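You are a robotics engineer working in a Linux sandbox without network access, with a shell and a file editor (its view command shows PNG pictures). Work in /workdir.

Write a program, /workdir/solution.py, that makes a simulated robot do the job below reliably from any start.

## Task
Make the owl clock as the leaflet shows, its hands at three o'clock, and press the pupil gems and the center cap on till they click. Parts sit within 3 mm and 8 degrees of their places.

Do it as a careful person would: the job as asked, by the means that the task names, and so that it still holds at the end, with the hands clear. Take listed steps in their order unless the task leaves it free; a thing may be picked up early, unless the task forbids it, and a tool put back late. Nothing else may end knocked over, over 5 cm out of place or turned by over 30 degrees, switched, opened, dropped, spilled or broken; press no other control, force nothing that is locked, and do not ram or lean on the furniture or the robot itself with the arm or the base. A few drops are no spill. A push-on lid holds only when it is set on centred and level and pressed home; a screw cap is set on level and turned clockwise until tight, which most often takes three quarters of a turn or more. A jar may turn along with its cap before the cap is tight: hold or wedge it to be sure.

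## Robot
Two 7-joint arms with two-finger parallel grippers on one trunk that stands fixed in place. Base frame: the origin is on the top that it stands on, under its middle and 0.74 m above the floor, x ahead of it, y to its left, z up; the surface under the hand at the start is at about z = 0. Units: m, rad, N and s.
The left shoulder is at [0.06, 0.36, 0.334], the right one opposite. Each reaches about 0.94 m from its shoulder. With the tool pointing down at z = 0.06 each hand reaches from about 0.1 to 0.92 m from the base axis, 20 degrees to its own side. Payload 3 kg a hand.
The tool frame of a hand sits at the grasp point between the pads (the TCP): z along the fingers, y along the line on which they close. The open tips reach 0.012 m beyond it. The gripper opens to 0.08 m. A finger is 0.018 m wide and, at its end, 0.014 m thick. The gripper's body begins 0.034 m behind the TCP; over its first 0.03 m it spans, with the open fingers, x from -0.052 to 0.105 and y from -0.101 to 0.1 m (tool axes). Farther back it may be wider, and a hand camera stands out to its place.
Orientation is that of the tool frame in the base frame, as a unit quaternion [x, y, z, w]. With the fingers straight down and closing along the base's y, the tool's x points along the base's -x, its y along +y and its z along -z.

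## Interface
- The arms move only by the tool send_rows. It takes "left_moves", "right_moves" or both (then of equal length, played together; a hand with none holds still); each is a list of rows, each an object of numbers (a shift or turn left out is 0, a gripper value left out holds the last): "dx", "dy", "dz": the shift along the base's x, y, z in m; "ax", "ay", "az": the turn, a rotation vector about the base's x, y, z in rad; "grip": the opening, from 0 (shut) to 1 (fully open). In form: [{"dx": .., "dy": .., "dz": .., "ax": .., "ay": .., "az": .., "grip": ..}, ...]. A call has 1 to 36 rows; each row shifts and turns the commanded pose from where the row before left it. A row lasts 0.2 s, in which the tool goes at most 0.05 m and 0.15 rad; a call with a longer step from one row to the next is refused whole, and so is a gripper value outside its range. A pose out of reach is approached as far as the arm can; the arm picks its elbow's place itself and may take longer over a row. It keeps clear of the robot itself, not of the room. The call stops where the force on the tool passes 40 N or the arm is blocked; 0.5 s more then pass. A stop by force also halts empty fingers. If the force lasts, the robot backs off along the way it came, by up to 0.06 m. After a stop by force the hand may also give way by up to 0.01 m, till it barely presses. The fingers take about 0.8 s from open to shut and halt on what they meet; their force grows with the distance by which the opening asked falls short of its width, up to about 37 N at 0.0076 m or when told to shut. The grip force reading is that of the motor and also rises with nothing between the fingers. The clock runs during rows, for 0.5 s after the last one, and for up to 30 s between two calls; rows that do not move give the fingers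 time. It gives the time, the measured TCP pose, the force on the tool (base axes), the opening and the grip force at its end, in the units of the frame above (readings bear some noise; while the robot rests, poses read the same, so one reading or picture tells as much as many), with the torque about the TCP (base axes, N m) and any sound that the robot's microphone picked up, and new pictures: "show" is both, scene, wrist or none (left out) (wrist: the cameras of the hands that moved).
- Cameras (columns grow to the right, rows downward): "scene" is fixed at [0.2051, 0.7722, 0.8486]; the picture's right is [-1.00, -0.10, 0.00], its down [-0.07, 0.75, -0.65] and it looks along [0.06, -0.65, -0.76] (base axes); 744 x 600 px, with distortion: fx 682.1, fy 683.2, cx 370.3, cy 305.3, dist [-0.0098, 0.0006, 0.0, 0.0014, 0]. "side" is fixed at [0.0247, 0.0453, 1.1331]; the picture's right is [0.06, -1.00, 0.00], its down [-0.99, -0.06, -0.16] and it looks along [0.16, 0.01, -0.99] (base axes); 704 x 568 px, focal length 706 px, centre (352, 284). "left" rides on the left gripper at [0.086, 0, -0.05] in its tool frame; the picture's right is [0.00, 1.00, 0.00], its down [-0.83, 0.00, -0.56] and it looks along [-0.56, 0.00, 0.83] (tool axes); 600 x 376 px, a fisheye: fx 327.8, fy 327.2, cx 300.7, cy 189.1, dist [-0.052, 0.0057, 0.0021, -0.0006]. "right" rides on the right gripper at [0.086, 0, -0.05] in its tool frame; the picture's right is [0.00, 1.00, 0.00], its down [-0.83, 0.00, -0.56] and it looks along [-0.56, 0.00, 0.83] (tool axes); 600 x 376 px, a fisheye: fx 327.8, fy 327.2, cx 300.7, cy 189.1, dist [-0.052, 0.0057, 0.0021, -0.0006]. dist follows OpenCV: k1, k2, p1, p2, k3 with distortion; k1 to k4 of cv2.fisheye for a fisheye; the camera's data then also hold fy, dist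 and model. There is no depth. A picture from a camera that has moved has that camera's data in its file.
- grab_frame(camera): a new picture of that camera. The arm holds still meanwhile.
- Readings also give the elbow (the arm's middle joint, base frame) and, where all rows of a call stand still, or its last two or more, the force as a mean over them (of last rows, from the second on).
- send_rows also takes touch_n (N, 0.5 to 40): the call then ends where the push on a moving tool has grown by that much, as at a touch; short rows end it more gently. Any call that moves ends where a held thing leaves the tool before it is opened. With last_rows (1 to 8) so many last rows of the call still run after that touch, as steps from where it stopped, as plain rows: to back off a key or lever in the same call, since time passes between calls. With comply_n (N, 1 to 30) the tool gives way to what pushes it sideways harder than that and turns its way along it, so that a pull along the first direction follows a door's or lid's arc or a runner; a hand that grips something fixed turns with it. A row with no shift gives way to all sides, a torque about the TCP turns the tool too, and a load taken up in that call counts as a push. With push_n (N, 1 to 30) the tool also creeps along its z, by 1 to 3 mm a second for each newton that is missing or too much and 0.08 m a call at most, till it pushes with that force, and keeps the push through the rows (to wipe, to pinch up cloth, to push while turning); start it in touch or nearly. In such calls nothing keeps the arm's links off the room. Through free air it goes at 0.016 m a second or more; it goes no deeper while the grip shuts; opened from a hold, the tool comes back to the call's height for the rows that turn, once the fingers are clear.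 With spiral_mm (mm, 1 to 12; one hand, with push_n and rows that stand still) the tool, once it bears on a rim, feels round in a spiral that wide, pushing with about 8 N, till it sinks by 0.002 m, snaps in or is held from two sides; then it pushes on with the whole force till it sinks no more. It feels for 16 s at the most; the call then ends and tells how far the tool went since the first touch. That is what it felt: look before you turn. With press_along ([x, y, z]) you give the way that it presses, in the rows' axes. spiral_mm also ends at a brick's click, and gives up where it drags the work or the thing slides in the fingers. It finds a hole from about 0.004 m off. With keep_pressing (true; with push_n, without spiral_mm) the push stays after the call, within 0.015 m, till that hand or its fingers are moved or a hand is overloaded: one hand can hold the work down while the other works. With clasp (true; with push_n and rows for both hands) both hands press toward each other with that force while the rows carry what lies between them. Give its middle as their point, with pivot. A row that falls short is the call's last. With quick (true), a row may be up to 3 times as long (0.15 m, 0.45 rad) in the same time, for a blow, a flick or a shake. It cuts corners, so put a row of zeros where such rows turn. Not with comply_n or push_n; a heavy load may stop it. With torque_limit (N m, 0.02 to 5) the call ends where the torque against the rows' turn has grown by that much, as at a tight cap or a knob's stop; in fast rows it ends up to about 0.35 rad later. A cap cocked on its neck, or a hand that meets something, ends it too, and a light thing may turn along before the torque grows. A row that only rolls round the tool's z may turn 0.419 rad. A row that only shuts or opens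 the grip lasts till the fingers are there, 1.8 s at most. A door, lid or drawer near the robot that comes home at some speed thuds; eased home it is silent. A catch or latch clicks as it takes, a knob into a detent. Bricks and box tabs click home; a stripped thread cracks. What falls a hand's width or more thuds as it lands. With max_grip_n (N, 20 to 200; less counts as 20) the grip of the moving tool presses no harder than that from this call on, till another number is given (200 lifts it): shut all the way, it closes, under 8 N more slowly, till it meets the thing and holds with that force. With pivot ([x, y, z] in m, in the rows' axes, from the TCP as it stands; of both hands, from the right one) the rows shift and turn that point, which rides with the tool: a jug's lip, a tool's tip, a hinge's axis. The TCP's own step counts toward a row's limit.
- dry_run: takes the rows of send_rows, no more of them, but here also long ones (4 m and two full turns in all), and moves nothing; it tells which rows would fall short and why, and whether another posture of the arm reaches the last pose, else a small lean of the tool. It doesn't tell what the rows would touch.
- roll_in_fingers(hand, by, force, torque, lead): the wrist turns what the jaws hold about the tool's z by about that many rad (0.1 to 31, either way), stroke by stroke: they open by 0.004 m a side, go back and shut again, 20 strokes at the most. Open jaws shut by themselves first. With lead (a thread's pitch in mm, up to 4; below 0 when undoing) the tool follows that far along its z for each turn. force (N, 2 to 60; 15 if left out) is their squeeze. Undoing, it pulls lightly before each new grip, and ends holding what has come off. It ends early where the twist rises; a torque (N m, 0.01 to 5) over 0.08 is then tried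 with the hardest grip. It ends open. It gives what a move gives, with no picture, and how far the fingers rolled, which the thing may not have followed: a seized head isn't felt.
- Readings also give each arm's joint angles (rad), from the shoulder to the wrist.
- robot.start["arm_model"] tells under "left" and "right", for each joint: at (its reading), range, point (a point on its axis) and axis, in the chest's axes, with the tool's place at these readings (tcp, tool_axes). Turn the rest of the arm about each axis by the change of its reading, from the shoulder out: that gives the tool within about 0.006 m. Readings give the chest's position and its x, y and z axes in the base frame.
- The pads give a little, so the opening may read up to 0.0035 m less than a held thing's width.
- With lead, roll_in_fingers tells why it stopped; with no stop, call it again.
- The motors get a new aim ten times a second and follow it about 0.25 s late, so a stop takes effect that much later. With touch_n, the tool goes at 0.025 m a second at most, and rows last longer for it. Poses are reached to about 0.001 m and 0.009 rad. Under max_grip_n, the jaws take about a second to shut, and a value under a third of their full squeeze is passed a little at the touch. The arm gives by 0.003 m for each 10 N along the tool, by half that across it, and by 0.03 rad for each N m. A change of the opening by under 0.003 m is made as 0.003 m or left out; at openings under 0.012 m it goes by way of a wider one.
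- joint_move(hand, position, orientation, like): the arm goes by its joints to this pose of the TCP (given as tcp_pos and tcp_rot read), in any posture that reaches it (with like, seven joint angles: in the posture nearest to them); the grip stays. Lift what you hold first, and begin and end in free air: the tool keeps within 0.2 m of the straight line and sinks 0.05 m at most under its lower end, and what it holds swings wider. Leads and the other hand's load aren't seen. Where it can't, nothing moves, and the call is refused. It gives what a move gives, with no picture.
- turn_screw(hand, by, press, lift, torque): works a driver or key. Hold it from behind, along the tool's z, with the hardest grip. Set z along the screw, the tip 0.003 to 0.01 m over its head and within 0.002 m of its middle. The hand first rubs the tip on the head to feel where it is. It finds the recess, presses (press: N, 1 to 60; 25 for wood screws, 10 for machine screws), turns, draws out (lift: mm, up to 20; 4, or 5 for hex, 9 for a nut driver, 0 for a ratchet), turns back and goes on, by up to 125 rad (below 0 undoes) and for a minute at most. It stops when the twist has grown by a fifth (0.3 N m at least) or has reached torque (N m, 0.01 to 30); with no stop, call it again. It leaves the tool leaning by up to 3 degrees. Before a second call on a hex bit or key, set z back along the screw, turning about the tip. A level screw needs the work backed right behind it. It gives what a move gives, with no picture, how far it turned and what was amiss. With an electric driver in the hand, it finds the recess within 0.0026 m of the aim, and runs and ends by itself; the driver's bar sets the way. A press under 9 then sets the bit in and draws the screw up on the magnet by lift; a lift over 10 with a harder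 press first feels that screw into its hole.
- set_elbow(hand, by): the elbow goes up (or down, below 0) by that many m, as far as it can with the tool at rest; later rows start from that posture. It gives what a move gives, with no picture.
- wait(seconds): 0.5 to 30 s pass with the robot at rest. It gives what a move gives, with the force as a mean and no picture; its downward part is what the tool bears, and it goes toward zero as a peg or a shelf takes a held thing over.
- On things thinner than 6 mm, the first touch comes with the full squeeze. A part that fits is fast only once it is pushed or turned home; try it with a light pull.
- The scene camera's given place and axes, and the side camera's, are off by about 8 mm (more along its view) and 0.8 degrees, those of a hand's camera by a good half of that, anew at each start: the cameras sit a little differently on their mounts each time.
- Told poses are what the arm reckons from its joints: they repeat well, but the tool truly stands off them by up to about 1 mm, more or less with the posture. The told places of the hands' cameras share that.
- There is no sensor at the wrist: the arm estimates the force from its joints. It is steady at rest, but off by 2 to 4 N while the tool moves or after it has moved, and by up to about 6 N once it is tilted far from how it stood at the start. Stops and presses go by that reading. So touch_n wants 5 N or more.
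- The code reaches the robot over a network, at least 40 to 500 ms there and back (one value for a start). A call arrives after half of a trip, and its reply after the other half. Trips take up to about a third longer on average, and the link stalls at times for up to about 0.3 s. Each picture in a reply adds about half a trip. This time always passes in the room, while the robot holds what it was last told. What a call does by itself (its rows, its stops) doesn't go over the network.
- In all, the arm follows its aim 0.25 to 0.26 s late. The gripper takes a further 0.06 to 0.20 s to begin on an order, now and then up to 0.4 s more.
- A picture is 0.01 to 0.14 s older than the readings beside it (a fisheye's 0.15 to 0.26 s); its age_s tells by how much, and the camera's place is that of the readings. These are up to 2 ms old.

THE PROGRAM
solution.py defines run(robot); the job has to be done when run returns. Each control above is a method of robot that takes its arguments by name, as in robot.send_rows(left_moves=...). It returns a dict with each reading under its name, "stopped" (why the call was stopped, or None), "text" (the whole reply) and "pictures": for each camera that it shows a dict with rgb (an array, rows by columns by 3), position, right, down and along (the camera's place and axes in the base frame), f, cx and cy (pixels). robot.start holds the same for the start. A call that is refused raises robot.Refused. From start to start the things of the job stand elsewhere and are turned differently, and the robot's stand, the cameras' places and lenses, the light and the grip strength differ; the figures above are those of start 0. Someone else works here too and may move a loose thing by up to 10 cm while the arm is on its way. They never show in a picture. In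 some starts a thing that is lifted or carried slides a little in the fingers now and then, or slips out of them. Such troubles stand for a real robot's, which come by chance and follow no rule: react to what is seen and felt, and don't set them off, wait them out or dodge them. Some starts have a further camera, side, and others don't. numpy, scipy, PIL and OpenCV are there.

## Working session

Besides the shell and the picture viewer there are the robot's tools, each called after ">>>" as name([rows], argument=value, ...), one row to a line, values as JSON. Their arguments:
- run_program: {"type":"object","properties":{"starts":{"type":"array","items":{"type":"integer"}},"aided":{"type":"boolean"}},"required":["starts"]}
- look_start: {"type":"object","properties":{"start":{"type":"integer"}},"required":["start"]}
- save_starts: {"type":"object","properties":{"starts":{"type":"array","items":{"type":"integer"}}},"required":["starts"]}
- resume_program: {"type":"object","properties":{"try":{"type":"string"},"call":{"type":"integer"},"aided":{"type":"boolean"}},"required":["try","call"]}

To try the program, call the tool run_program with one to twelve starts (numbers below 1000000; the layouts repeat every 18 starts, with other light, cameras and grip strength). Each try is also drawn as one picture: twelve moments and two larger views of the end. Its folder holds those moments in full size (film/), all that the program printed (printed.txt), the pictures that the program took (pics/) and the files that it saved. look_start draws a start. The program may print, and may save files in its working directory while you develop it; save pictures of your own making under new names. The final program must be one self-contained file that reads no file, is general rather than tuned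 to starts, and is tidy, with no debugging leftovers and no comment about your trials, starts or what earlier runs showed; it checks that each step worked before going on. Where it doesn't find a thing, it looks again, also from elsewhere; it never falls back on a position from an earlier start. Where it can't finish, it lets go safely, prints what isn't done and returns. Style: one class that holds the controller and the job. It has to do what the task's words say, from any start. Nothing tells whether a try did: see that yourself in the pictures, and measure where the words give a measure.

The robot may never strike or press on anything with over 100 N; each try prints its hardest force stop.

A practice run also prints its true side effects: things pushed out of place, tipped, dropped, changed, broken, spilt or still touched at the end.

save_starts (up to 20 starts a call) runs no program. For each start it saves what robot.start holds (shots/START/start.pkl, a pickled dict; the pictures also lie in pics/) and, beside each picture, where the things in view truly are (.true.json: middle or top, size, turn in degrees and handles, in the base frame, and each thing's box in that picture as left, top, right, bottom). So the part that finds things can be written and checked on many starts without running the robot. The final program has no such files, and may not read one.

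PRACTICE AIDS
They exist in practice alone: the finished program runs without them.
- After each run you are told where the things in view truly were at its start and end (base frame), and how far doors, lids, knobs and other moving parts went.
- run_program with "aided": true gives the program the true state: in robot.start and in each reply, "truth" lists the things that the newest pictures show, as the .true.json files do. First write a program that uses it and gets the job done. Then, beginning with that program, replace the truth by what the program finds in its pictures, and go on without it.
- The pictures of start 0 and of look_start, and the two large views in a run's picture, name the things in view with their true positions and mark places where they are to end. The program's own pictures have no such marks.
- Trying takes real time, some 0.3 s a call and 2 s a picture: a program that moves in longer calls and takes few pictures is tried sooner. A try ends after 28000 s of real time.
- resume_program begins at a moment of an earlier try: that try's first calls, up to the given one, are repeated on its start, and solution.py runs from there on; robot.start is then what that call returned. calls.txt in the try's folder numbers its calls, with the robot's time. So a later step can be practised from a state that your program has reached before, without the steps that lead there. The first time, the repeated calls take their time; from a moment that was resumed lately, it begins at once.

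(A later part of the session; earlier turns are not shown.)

```bash
cd /workdir && wc -l src/*.py && cat src/10_head.py src/30_class.py src/40_geom.py src/45_shape.py
```

```text
   63 src/10_head.py
   25 src/30_class.py
   38 src/40_geom.py
  107 src/45_shape.py
  140 src/50_arm.py
  111 src/60_move.py
  163 src/70_see.py
  191 src/75_find.py
  148 src/80_plan.py
  140 src/82_look.py
  251 src/85_job.py
    4 src/99_run.py
 1381 total
"""Builds the owl clock of the leaflet, part by part, with two arms and their hand cameras."""
from collections import namedtuple
from types import SimpleNamespace as Record

import cv2
import numpy as np
from scipy.optimize import least_squares
from scipy.sparse.csgraph import shortest_path
from scipy.spatial.transform import Rotation

MM = 0.001
UP = np.array([0.0, 0.0, 1.0])
HANDS = ("left", "right")

# The robot: tool axes with the fingers down, and the hand camera in the tool frame.
DOWN = np.diag([-1.0, 1.0, -1.0])
LENS = np.array([0.086, 0.0, -0.05])
GAZE = np.array([-0.562, 0.0, 0.827])
MOUNT_SLACK = np.array([3 * MM, 3 * MM, 6 * MM, 0.01, 0.01, 0.01])
FULL_OPENING = 0.08
TIP, PAD = 12.3 * MM, 8.5 * MM
TIP_GAP, JAW_GAP, SQUEEZE, WALL = 2 * MM, 5 * MM, 1.2 * MM, 9 * MM
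PUSH_FORCE, PRESS_FORCE = 12, 20
TRAVEL_HEIGHT = 0.115
CRAMPED = 100
HEADINGS, PITCHES = np.arange(16) * np.pi / 8, (-0.35, -0.15, 0, 0.15, 0.3, 0.5, 0.7, 0.9)

# The room: where the leaflet, the front wall and its shelf begin, and the right wall's distance from the owl.
LEAFLET_FOOT = 0.495
ROOM_DEPTH = 0.68
SHELF_FRONT, SHELF_BOTTOM = 0.37, 0.66
WALL_DISTANCE = 0.71
LEAFLET_WIDTH, LEAFLET_SLOPE = 0.42, 1.37
BOARD_TOP, DIAL_TOP = 0.009, 0.034
BOARD_COLOUR = np.array([1.088, 1.02, 0.9], np.float32)

# How far a thing's pose may be off, along and about x, y and z: if it lies flat, if it may lie any way,
# if it is on its pegs, and (in the tool's axes) if it has slid between the fingers.
FLAT = np.array([5 * MM, 5 * MM, 0.7 * MM, 0.003, 0.003, 0.2])
ANY_WAY = np.array([5 * MM, 5 * MM, 5 * MM, 0.2, 0.2, 0.2])
PEGGED = np.array([0.4 * MM, 0.4 * MM, 3 * MM, 0.02, 0.02, 0.15])
SLIDE = np.array([3 * MM, 0.2 * MM, 3 * MM, 0.01, 0.1, 0.01])

# Colours, in a plane of log RGB that leaves out brightness: hue and its spread in degrees, least and full strength.
CHROMA = np.array([[0.816, 0.0], [-0.408, 0.707], [-0.408, -0.707]], np.float32)
COLOURS = {"purple": (-75, 22, 0.12, 0.35), "pink": (-22, 15, 0.12, 0.3), "orange": (33, 9, 0.55, 0.85),
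           "yellow": (53, 9, 0.4, 0.8), "teal": (179, 18, 0.15, 0.4), "red": (-2, 10, 0.3, 0.55),
           "blue": (-141, 18, 0.12, 0.4), "gold": (42, 15, 0.5, 0.75)}

# The leaflet's steps, in order: the part, its place on the owl in mm (from the dial's middle, x toward the head,
# y to the left, z up), its turn in degrees, the top of its pegs, and whether it is pressed till it clicks.
PLATE = -0.4
Step = namedtuple("Step", "name place turn peg click", defaults=(0, 8.3, False))
STEPS = (
    Step("wing", (13.9, 75.45, PLATE), -2), Step("wing", (13.9, -75.45, PLATE), 2),
    Step("foot", (-73.2, 30, PLATE)), Step("foot", (-73.2, -30, PLATE)),
    Step("beak", (72.5, 0, PLATE)),
    Step("yellow eye", (109.1, 34, PLATE), peg=17.3), Step("teal eye", (109.1, -34, PLATE), peg=17.3),
    Step("gem", (109.1, 34, PLATE + 9), peg=17.3, click=True), Step("gem", (109.1, -34, PLATE + 9), peg=17.3, click=True),
    Step("hour hand", (0, 0, 0.8), -90, 28), Step("minute hand", (0, 0, 9.8), 0, 28),
    Step("cap", (0, 0, 18.8), peg=28, click=True),
)
POINTERS = ("hour hand", "minute hand")


class OwlClock:
    """Moves the arms, reads the pictures and does the job."""

    def __init__(self, robot):
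        self.robot = robot
        self.state = robot.start
        self.random = np.random.default_rng(0)
        self.arms = {hand: self.arm_model(hand) for hand in HANDS}
        self.aim = {hand: self.tool(hand) for hand in HANDS}
        self.mount = {hand: np.zeros(6) for hand in HANDS}
        self.active = None
        self.owl = None
        self.leaflet = (-1.0, 1.0)
        self.wall = -0.53
        self.gains = {hand: np.ones(3, np.float32) for hand in HANDS}
        self.body = self.owl_shape()
        self.kinds = self.part_shapes()
        self.board = None
        self.parts = []
        self.held = None
        self.clicked = False
        self.failures = []
        self.doubted = []

    # ------------------------------------------------------------------ poses

    @staticmethod
    def pose(place=(0, 0, 0), axes=np.eye(3)):
        """The 4 x 4 pose with this origin and these axes."""
        pose = np.eye(4)
        pose[:3, :3], pose[:3, 3] = axes, place
        return pose

    @staticmethod
    def turn(x=0.0, y=0.0, z=0.0):
        return Rotation.from_rotvec([x, y, z]).as_matrix()

    @staticmethod
    def placed(pose, points):
        return np.asarray(points) @ pose[:3, :3].T + pose[:3, 3]

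    @staticmethod
    def heading(pose):
        return np.arctan2(pose[1, 0], pose[0, 0])

    @staticmethod
    def lean(pose):
        return np.arccos(np.clip(pose[2, 2], -1, 1))

    def moved(self, pose, shift, turn=(0, 0, 0)):
        """The pose shifted along, and turned on the spot about, the base's axes."""
        return self.pose(pose[:3, 3] + shift, self.turn(*turn) @ pose[:3, :3])

    def laid(self, pose, level):
        """The pose brought to a level, and to lie flat."""
        return self.pose([*pose[:2, 3], level], self.turn(z=self.heading(pose)))

    @staticmethod
    def offset(start, end):
        """The shift and the turn, in base axes, that lead from one pose to another."""
        return np.r_[end[:3, 3] - start[:3, 3], Rotation.from_matrix(end[:3, :3] @ start[:3, :3].T).as_rotvec()]

    # ------------------------------------------------------------------ shapes, built of convex solids

    @staticmethod
    def circle(radius, x=0.0, y=0.0, count=40):
        angle = np.arange(count) * 2 * np.pi / count
        return np.c_[np.cos(angle), np.sin(angle)] * radius + [x, y]

    @staticmethod
    def box(x0, x1, y0, y1):
        return np.array([[x0, y0], [x1, y0], [x1, y1], [x0, y1]], float)

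    @staticmethod
    def solid(outline, *levels):
        """The corners, in metres, of an outline given in millimetres at these heights."""
        return np.vstack([np.c_[outline, np.full(len(outline), level)] for level in levels]) * MM

    @staticmethod
    def cloud(solids):
        """Points along the edges of these solids."""
        return np.vstack([np.linspace(corners, np.roll(corners, 1, 0), 1 + 70 // len(corners), False).reshape(-1, 3)
                          for corners in solids])

    @staticmethod
    def lattice(*values):
        """Every combination of these values, one in a row."""
        return np.stack(np.meshgrid(*values, indexing="ij"), -1).reshape(-1, len(values))

    def plan_view(self, solids, pose, cell, corner, shape):
        """The cells of a grid (rows along x, columns along y) that these solids cover."""
        mask = np.zeros(shape, np.uint8)
        for solid in solids:
            cells = (self.placed(pose, solid)[:, 1::-1] - corner[::-1]) / cell
            cv2.fillConvexPoly(mask, cv2.convexHull(np.round(8 * cells).astype(np.int32)), 1, shift=3)
        return mask

    def fingers(self, opening):
        """Both fingers in the tool frame, each as a tip and a shank."""
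        gap = opening / 2 / MM
        tip = np.vstack([self.solid(self.box(-9, 9, gap, gap + 12), 10), self.solid(self.box(-10, 10, gap, gap + 18), -10)])
        shank = np.vstack([self.solid(self.box(-10, 10, gap + 3, gap + 18), -10), self.solid(self.box(-11, 11, gap + 3, gap + 27), -45)])
        return [solid * [1, side, 1] for solid in (tip, shank) for side in (1, -1)]

    def owl_shape(self):
        """The body as layers of (look, solids), about the dial's middle, with x toward the head."""
        circle, box, solid = self.circle, self.box, self.solid

        def peg(x, y, height):
            return np.vstack([solid(circle(2.9, x, y, 16), PLATE, height - 1.5), solid(circle(1.4, x, y, 16), height)])

        ear = np.vstack([[[143, 38], [120, 71]], circle(3, 157.4, 68.7, 12)])
        branch = np.vstack([circle(6, x, y, 16) for x in (-84.9, -71) for y in (53.9, -53.9)])
        plate = [circle([95.4, 91.8], 10, 0, 72), [[60, 70], [143, 71.5], [143, -71.5], [60, -70]], ear, ear * [1, -1], branch]
        ticks = [solid(box(45.1, 49.9, -half, half), 0) @ self.turn(z=hour * np.pi / 6)
                 for hour, half in enumerate([1.25, 0.75, 0.75] * 4)]
        pegs = [peg(78, 0, 8.3), peg(67, 0, 8.3)] + [
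            peg(x, side * y, height) for side in (1, -1)
            for x, y, height in ((109.1, 34, 17.3), (35.9, 74.7, 8.3), (-8.1, 76.2, 8.3), (-73.2, 39, 8.3), (-73.2, 21, 8.3))]
        return [("dark", [solid(outline, PLATE - 9, PLATE) for outline in plate]), ("light", [solid(circle(52.1, count=72), 0)]),
                ("dark", ticks), ("light", pegs), ("dark", [solid(circle(5.9), 0, 0.8), peg(0, 0, 28)])]

    def part_shapes(self):
        """The kinds of part, each about the middle of its holes at its underside, as it lies on the owl.

        A grip is a pair of opposite places on the part's side, in millimetres; a rough one only serves to move it about,
        as does the one across its faces.
        """
        circle, solid = self.circle, self.solid

        def kind(look, solids, holes, grips, face=None, round=False, rough=()):
            model = [(look, face or solids)] + [("dark", [solid(circle(3.35, *at, 24), 9) for at in holes])] * bool(holes)
            cloud = self.cloud(face or solids)
            plan = self.plan_view(face or solids, np.eye(4), MM, (-0.06, -0.06), (120, 120))
            middle = np.r_[(np.argwhere(plan).mean(0) - 60) * MM, cloud[:, 2].mean()]
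            walls = [[np.linspace([*place, 0.5], [*place, 8.5], 10) for place in grip] for grip in (*grips, *rough)]
            walls += [[np.linspace([0, -4, level], [0, 4, level], 10) for level in (0, 9)]] * bool(holes)
            return Record(look=look, solids=solids, model=model, cloud=cloud, skin=self.cloud(solids), middle=middle,
                          area=plan.sum() * MM ** 2, walls=np.array(walls) * MM, true_grips=len(grips), round=round)

        def across(radius):
            return [(place, -place) for place in circle(radius, count=16)[:8]]

        def clock_hand(look, root, tip):
            blade = [[5, root], [tip - 6, 3], [tip, 0], [tip - 6, -3], [5, -root]]
            return kind(look, [solid(circle(9), 0, 9), solid(blade, 0, 1.6)], [(0, 0)], across(9))

        def eye(look):
            return kind(look, [solid(circle(26), 0, 9)], [(0, 0)], across(26), [solid(circle(20), 9)], round=True)

        cos, sin = circle(1, count=64).T
        wing = np.c_[53.85 * cos - 4, sin * (15.8 + 4.7 * cos)]
        foot = [np.vstack([circle(4, x, y, 16) for x in (4, -5) for y in (14, -14)])] + [circle(6.3, -8.9, y, 24) for y in (-11.8, 0, 11.8)]
        askew = [((-3.6 + x, y), (-3.6 - x, -y)) for x, side in ((14, 5), (13, 13), (7, 18)) for y in (side, -side)]
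        beak = [[16.25, 0], [9.5, 11.75], [1.6, 11.75], [-18.15, 0], [1.6, -11.75], [9.5, -11.75]]
        gem = np.vstack([solid(circle(radius), level) for radius, level in ((8.8, 0), (9.2, 8.7), (5, 13.1))])
        cap = np.vstack([solid(circle(radius), level) for radius, level in ((7.8, 0), (7.8, 8.8), (7, 12.2), (4.8, 13.5), (2, 14.4))])
        return {
            "wing": kind("purple", [solid(wing, 0, 9)], [(22, 0), (-22, 0)], [((8, 16.45), (8, -16.45))]),
            "foot": kind("pink", [solid(outline, 0, 9) for outline in foot], [(0, 9), (0, -9)],
                         [((8, 0), (-15.2, 0)), ((-3, 18), (-3, -18))], rough=askew),
            "beak": kind("orange", [solid(beak, 0, 9)], [(5.5, 0), (-5.5, 0)],
                         [((5.5, 11.75), (5.5, -11.75))], rough=[((9.5, 11.75), (-3, -9)), ((9.5, -11.75), (-3, 9))]),
            "yellow eye": eye("yellow"), "teal eye": eye("teal"),
            "hour hand": clock_hand("red", 3.7, 30), "minute hand": clock_hand("blue", 3.2, 44),
            "cap": kind("gold", [cap], [], across(8), round=True),
            "gem": kind("dark", [gem], [], across(9.2), round=True),
        }
```

```bash
cd /workdir && cat src/50_arm.py src/60_move.py
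```

```text
    # ------------------------------------------------------------------ the arms' geometry

    @staticmethod
    def balls(start, end, count, radius, guard=0.0):
        """A row of balls: centre, radius, and the radius by which the robot keeps them off its arms' bases."""
        return [(*centre, radius, radius + guard) for centre in np.linspace(start, end, count)]

    @staticmethod
    def other(hand):
        return HANDS[hand == "left"]

    def arm_model(self, hand):
        """Joint axes of an arm, and balls that cover its links."""
        told = self.robot.start["arm_model"][hand]
        chest = np.array(self.robot.start["chest position"])
        point, axis = np.array(told["point"]) + chest, np.array(told["axis"])
        axis /= np.linalg.norm(axis, axis=1)[:, None]
        tool = self.pose(told["tcp"] + chest, Rotation.from_matrix(np.array(told["tool_axes"]).T).as_matrix())
        shoulder, upper, elbow, wrist = point[1:5]
        fore = axis[4] * np.sign(axis[4] @ (wrist - elbow))
        x, y = shoulder[:2]

        def on_tool(start, end, *size):
            return self.balls(*self.placed(tool, [start, end]), *size)

        links = {
            0: self.balls(shoulder - 0.062 * axis[1], shoulder + 0.062 * axis[1], 3, 0.07),
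            2: self.balls(0.7 * shoulder + 0.3 * upper, upper, 4, 0.06)
            + self.balls(elbow - 0.055 * axis[3], elbow + 0.055 * axis[3], 3, 0.058),
            4: self.balls(wrist - 0.35 * fore, wrist - 0.2 * fore, 3, 0.06)
            + self.balls(wrist - 0.13 * fore, wrist, 3, 0.045),
            5: self.balls(wrist - 0.07 * axis[5], wrist + 0.07 * axis[5], 3, 0.05, 0.008)
            + on_tool((0, 0, -0.215), (0, 0, -0.215), 1, 0.052),
            6: on_tool((0, 0, -0.17), (0, 0, -0.125), 2, 0.048) + on_tool((0, -0.07, -0.068), (0, 0.07, -0.068), 5, 0.036, 0.008)
            + on_tool((0.055, 0, -0.11), (0.092, 0, -0.06), 3, 0.024, -0.02),
        }
        base = (self.balls((x, y, 0.19), (x, y, 0.26), 2, 0.066) + self.balls((x, y, 0.06), (x - 0.08, y, 0.06), 2, 0.09)
                + self.balls((x, y, 0.13), (x, y, 0.13), 1, 0.082) + self.balls((x - 0.11, y - 0.05, 0), (x - 0.11, y + 0.05, 0), 2, 0.06))
        return Record(point=point, axis=axis, tool=tool, rest=np.array(told["at"]), range=np.array(told["range"]),
                      balls=np.vstack(list(links.values())), base=np.array(base),
                      link=np.concatenate([[joint] * len(balls) for joint, balls in links.items()]))

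    def link_poses(self, hand, angles):
        """How far each link has moved from its start, for many postures at once: turns and shifts."""
        arm = self.arms[hand]
        turn, shift, turns, shifts = np.tile(np.eye(3), (len(angles), 1, 1)), np.zeros((len(angles), 3)), [], []
        for joint in range(7):
            own = Rotation.from_rotvec((angles[:, joint] - arm.rest[joint])[:, None] * arm.axis[joint]).as_matrix()
            shift = shift + np.einsum("nij,nj->ni", turn, arm.point[joint] - own @ arm.point[joint])
            turn = turn @ own
            turns.append(turn)
            shifts.append(shift)
        return np.stack(turns, 1), np.stack(shifts, 1)

    def tool_at(self, hand, angles):
        turns, shifts = self.link_poses(hand, angles[None])
        return self.pose(shifts[0, 6], turns[0, 6]) @ self.arms[hand].tool

    def solve(self, hand, poses, angles, steps=40):
        """Joint angles for many tool poses, by damped steps from the given ones, and which of them arrive."""
        arm = self.arms[hand]
        low, high = arm.range[:, 0] + 0.05, arm.range[:, 1] - 0.05
        for _ in range(steps):
            turns, shifts = self.link_poses(hand, angles)
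            tip = turns[:, 6] @ arm.tool[:3, 3] + shifts[:, 6]
            twist = Rotation.from_matrix(poses[:, :3, :3] @ (turns[:, 6] @ arm.tool[:3, :3]).transpose(0, 2, 1))
            error = np.c_[poses[:, :3, 3] - tip, 0.3 * twist.as_rotvec()]
            axes = np.einsum("nkij,kj->nki", turns, arm.axis)
            levers = tip[:, None] - np.einsum("nkij,kj->nki", turns, arm.point) - shifts
            slope = np.concatenate([np.cross(axes, levers), 0.3 * axes], 2)
            pull = np.einsum("nki,ni->nk", slope, error)
            slope *= ~((angles <= low) & (pull < 0) | (angles >= high) & (pull > 0))[..., None]
            step = (slope @ np.linalg.solve(slope.transpose(0, 2, 1) @ slope + 3e-4 * np.eye(6), error[..., None]))[..., 0]
            angles = np.clip(angles + step / np.maximum(1, 2 * np.abs(step).max(1))[:, None], low, high)
        return angles, np.linalg.norm(error, axis=1) < MM

    def covering(self, hand, angles):
        """The balls that cover an arm for many postures."""
        arm = self.arms[hand]
        turns, shifts = self.link_poses(hand, angles)
        centres = np.einsum("nkij,kj->nki", turns[:, arm.link], arm.balls[:, :3]) + shifts[:, arm.link]
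        return np.concatenate([centres, np.tile(arm.balls[:, 3:], (len(angles), 1, 1))], 2)

    def clearance(self, hand, angles, idle=None, floor=-0.03):
        """The arm's distance from the robot, the leaflet, the walls and the level `floor`, for many postures."""
        def gap(these, those, guarded=True):
            apart = np.linalg.norm(these[:, :, None, :3] - those[..., None, :, :3], axis=-1)
            return (apart - these[:, :, None, 3 + guarded] - those[..., None, :, 3]).min((1, 2))

        arm, partner = self.arms[hand], self.other(hand)
        balls = self.covering(hand, angles).astype(np.float32)
        idle = self.joints(partner) if idle is None else idle
        mast = (self.balls((0, 0, 0.025), (0, 0, 0.025), 1, 0.05) + self.balls((0.05, 0, 0.088), (-0.08, 0, 0.088), 5, 0.028)
                + self.balls((0, 0, 0.12), (-0.13, 0, 0.83), 16, 0.026) + self.balls((-0.13, -0.08, 0.88), (-0.13, 0.08, 0.88), 3, 0.07))
        around = np.vstack([self.arms[partner].base, self.covering(partner, idle[None])[0]]).astype(np.float32)
        x, y, z, radius, _ = balls.transpose(2, 0, 1)
        leaflet = np.maximum(0.808 * (LEAFLET_FOOT - x) + 0.589 * z, np.maximum(self.leaflet[0] - y, y - self.leaflet[1]))
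        walls = np.minimum(np.minimum(ROOM_DEPTH - x, y - self.wall), np.maximum(SHELF_FRONT - x, SHELF_BOTTOM - z))
        room = np.minimum(np.minimum(leaflet, walls) + 0.015, z - floor) - radius
        return np.min([gap(balls[:, arm.link > 0], np.float32(mast), False), gap(balls[:, arm.link > 0], around),
                       gap(balls[:, arm.link >= 4], arm.base), gap(balls[:, arm.link >= 5], balls[:, arm.link <= 2]),
                       room[:, arm.link > 0].min(1)], 0)

    def rest_posture(self, hand):
        """The arm drawn up and turned away from the work, as far as the wall lets it."""
        for away, twist in ((-1.2, 0), (-1.2, 0.8), (-0.4, 0), (-0.15, 0), (0, 0)):
            angles = np.array([away, -0.6, twist, 2.6, 0.0, 1.14, -np.pi / 2])
            balls = self.covering(hand, angles[None])[0]
            if (balls[:, 1] - balls[:, 3]).min() > self.wall + 0.05:
                break
        return angles

    def strain(self, hand, angles):
        """How awkward postures are: twisted, near a joint's end, or near something; from CRAMPED on, too near."""
        arm = self.arms[hand]
        spare = np.minimum(angles - arm.range[:, 0], arm.range[:, 1] - angles)
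        room = self.clearance(hand, angles, self.rest_posture(self.other(hand)))
        return (angles ** 2 @ [0.03, 0.05, 0.2, 0, 0.15, 0, 0.01] + 4 * np.maximum(0.25 - spare, 0).sum(1)
                + 90 * np.maximum(0.045 - room, 0) + CRAMPED * (room < 0.015))

    def postures(self, hand, poses, seeds=8):
        """The easiest posture for each tool pose, and its strain: infinite where there is none."""
        arm = self.arms[hand]
        side = arm.axis[0, 2]
        bearing = np.arctan2(*(poses[:, :3, 3] - arm.point[0]).T[1::-1])
        roll = side * (bearing - np.arctan2(-poses[:, 0, 1], poses[:, 1, 1]))
        best, least = np.tile([0.0, 0.2, 0.0, 2.4, 0.0, 0.5, 0.0], (len(poses), 1)), np.full(len(poses), np.inf)
        best[:, 0], best[:, 6] = side * bearing, (roll + 1.25 * np.pi) % (2 * np.pi) - 1.25 * np.pi
        chosen = np.arange(len(poses))
        for widest in (1.3, 0.9):
            spread = np.tile(np.linspace(0, widest, seeds), len(chosen))[:, None] * [0.8, 0.4, 1, 0.2, 1.6, 0.4, 1.6]
            start = np.repeat(best[chosen], seeds, 0) + spread * self.random.normal(size=spread.shape)
            angles, arrived = self.solve(hand, np.repeat(poses[chosen], seeds, 0), np.clip(start, *arm.range.T))
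            cost = np.where(arrived, self.strain(hand, angles), np.inf).reshape(-1, seeds)
            best[chosen], least[chosen] = angles[cost.argmin(1) + seeds * np.arange(len(chosen))], cost.min(1)
            chosen = np.flatnonzero((least > 1.5) & (least < CRAMPED + 7))
            if least.min() < 0.7 or not len(chosen):
                break
        return best, np.where(least < CRAMPED, least, np.inf)

    # ------------------------------------------------------------------ moving

    def tool(self, hand):
        return self.pose(self.state[hand + "_tcp_pos"], Rotation.from_quat(self.state[hand + "_tcp_rot"]).as_matrix())

    def joints(self, hand):
        return np.array(self.state[hand + "_joint angles"])

    def opening(self, hand):
        return self.state[hand + "_opening"]

    def note(self, reply):
        """Keeps a call's readings, and whether a click was heard."""
        self.state = reply
        self.clicked |= any(sound in str(reply.get("heard")) for sound in ("snap", "click"))

    def rows(self, hand, goal, stride=0.04):
        """Rows that lead the commanded pose straight to the goal."""
        way = self.offset(self.aim[hand], goal)
        count = int(min(36, max(np.linalg.norm(way[:3]) / stride, np.linalg.norm(way[3:]) / 0.12) + 1))
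        return [dict(zip(("dx", "dy", "dz", "ax", "ay", "az"), map(float, way / count)))] * count

    def send(self, hand, rows, goal=None, **options):
        """Plays rows; true if they ran through and the tool stands at the goal."""
        self.note(self.robot.send_rows(**{hand + "_moves": rows}, **options))
        arrived = (goal is not None and not self.state["stopped"]
                   and np.linalg.norm(self.offset(self.tool(hand), goal) * [1, 1, 1, 0.1, 0.1, 0.1]) < 4 * MM)
        self.aim[hand] = goal if arrived else self.tool(hand)
        return arrived

    def glide(self, hand, goal, stride=0.04, **options):
        return self.send(hand, self.rows(hand, goal, stride), goal, **options)

    def jaws(self, hand, width, **options):
        self.send(hand, [{"grip": float(np.clip(width / FULL_OPENING, 0, 1))}], self.aim[hand], **options)

    def route(self, hand, goal):
        """Postures that lead the arm to the goal on clear straight lines in joint space; none if there is no way."""
        start = self.joints(hand)
        ends = np.array([start, goal])
        lifted = [self.moved(self.tool_at(hand, angles), shift) for angles in ends
                  for shift in ((0, 0, 0.06), (0.05, 0, 0.15), (0.12, 0, 0.1))]
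        near = self.solve(hand, np.array(lifted), np.repeat(ends, 3, 0))[0]
        between = start + (goal - start) * self.random.uniform(0, 1, (150, 7)) + self.random.normal(0, 0.4, (150, 7)) - [0, 0.3, 0, 0.3, 0, 0, 0]
        nodes = np.vstack([ends, near, np.clip(between, *(self.arms[hand].range + [0.1, -0.1]).T)])
        room = self.clearance(hand, nodes, floor=0.05)
        needed = min(0.03, room[0] - 0.004, room[1] - 0.004)
        nodes = nodes[room > needed]
        length = np.linalg.norm((nodes[:, None] - nodes) * [1, 1, 1, 1, 0.5, 0.5, 0.2], axis=2) + 0.5
        lowest = min(TRAVEL_HEIGHT, self.tool(hand)[2, 3], self.tool_at(hand, goal)[2, 3]) - 0.012
        for _ in range(300):
            distance, previous = shortest_path(length, indices=1, return_predecessors=True)
            if np.isinf(distance[0]):
                break
            path = [0]
            while path[-1] != 1:
                path.append(previous[path[-1]])
            for a, b in zip(path, path[1:]):
                line = np.linspace(nodes[a], nodes[b], int(12 * length[a, b]))
                turns, shifts = self.link_poses(hand, line)
                height = (turns[:, 6] @ self.arms[hand].tool[:3, 3] + shifts[:, 6])[:, 2]
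                if self.clearance(hand, line, floor=0.05).min() < needed or height.min() < lowest:
                    length[a, b] = length[b, a] = np.inf
                    break
            else:
                return list(nodes[path[1:]])
        return []

    def hop(self, hand, angles, halvings=2):
        """A short move by the joints or, where the robot refuses that, in halves and in the end by rows."""
        pose = self.tool_at(hand, angles)
        try:
            self.note(self.robot.joint_move(hand=hand, position=pose[:3, 3].tolist(), like=angles.tolist(),
                                            orientation=Rotation.from_matrix(pose[:3, :3]).as_quat().tolist()))
        except self.robot.Refused:
            if not halvings:
                return self.glide(hand, pose)
            return all(self.hop(hand, end, halvings - 1) for end in ((self.joints(hand) + angles) / 2, angles))
        self.aim[hand] = self.tool(hand) if self.state["stopped"] else pose
        return not self.state["stopped"]

    def swing(self, hand, goal):
        """Takes the arm to a posture through free air; false if it doesn't get there."""
        path = self.route(hand, goal) or self.route(hand, goal)
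        for node in path:
            start = self.joints(hand)
            pieces = int(np.abs((node - start) * [1, 1, 1, 1, 0.7, 0.7, 0.2]).max() / 1.1) + 1
            if not all(self.hop(hand, angles) for angles in np.linspace(start, node, pieces + 1)[1:]):
                return False
        return bool(path)

    def rise(self, hand):
        """Lifts the tool straight up to the height at which it travels."""
        if self.aim[hand][2, 3] < TRAVEL_HEIGHT - 0.005:
            self.glide(hand, self.moved(self.aim[hand], UP * (TRAVEL_HEIGHT - self.aim[hand][2, 3])), 0.025)

    def park(self, hand):
        self.rise(hand)
        if np.abs(self.joints(hand) - self.rest_posture(hand)).max() > 0.3:
            self.swing(hand, self.rest_posture(hand))

    def reach(self, way):
        """Brings an arm to the posture in which a way begins, with the other arm parked; remembers a failure."""
        self.park(self.other(way.hand))
        self.active = way.hand
        self.rise(way.hand)
        arrived = self.swing(way.hand, way.above)
        if not arrived and (self.held is None or self.holding()):
            self.failures.append((way.hand, way.pose))
        return arrived
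```

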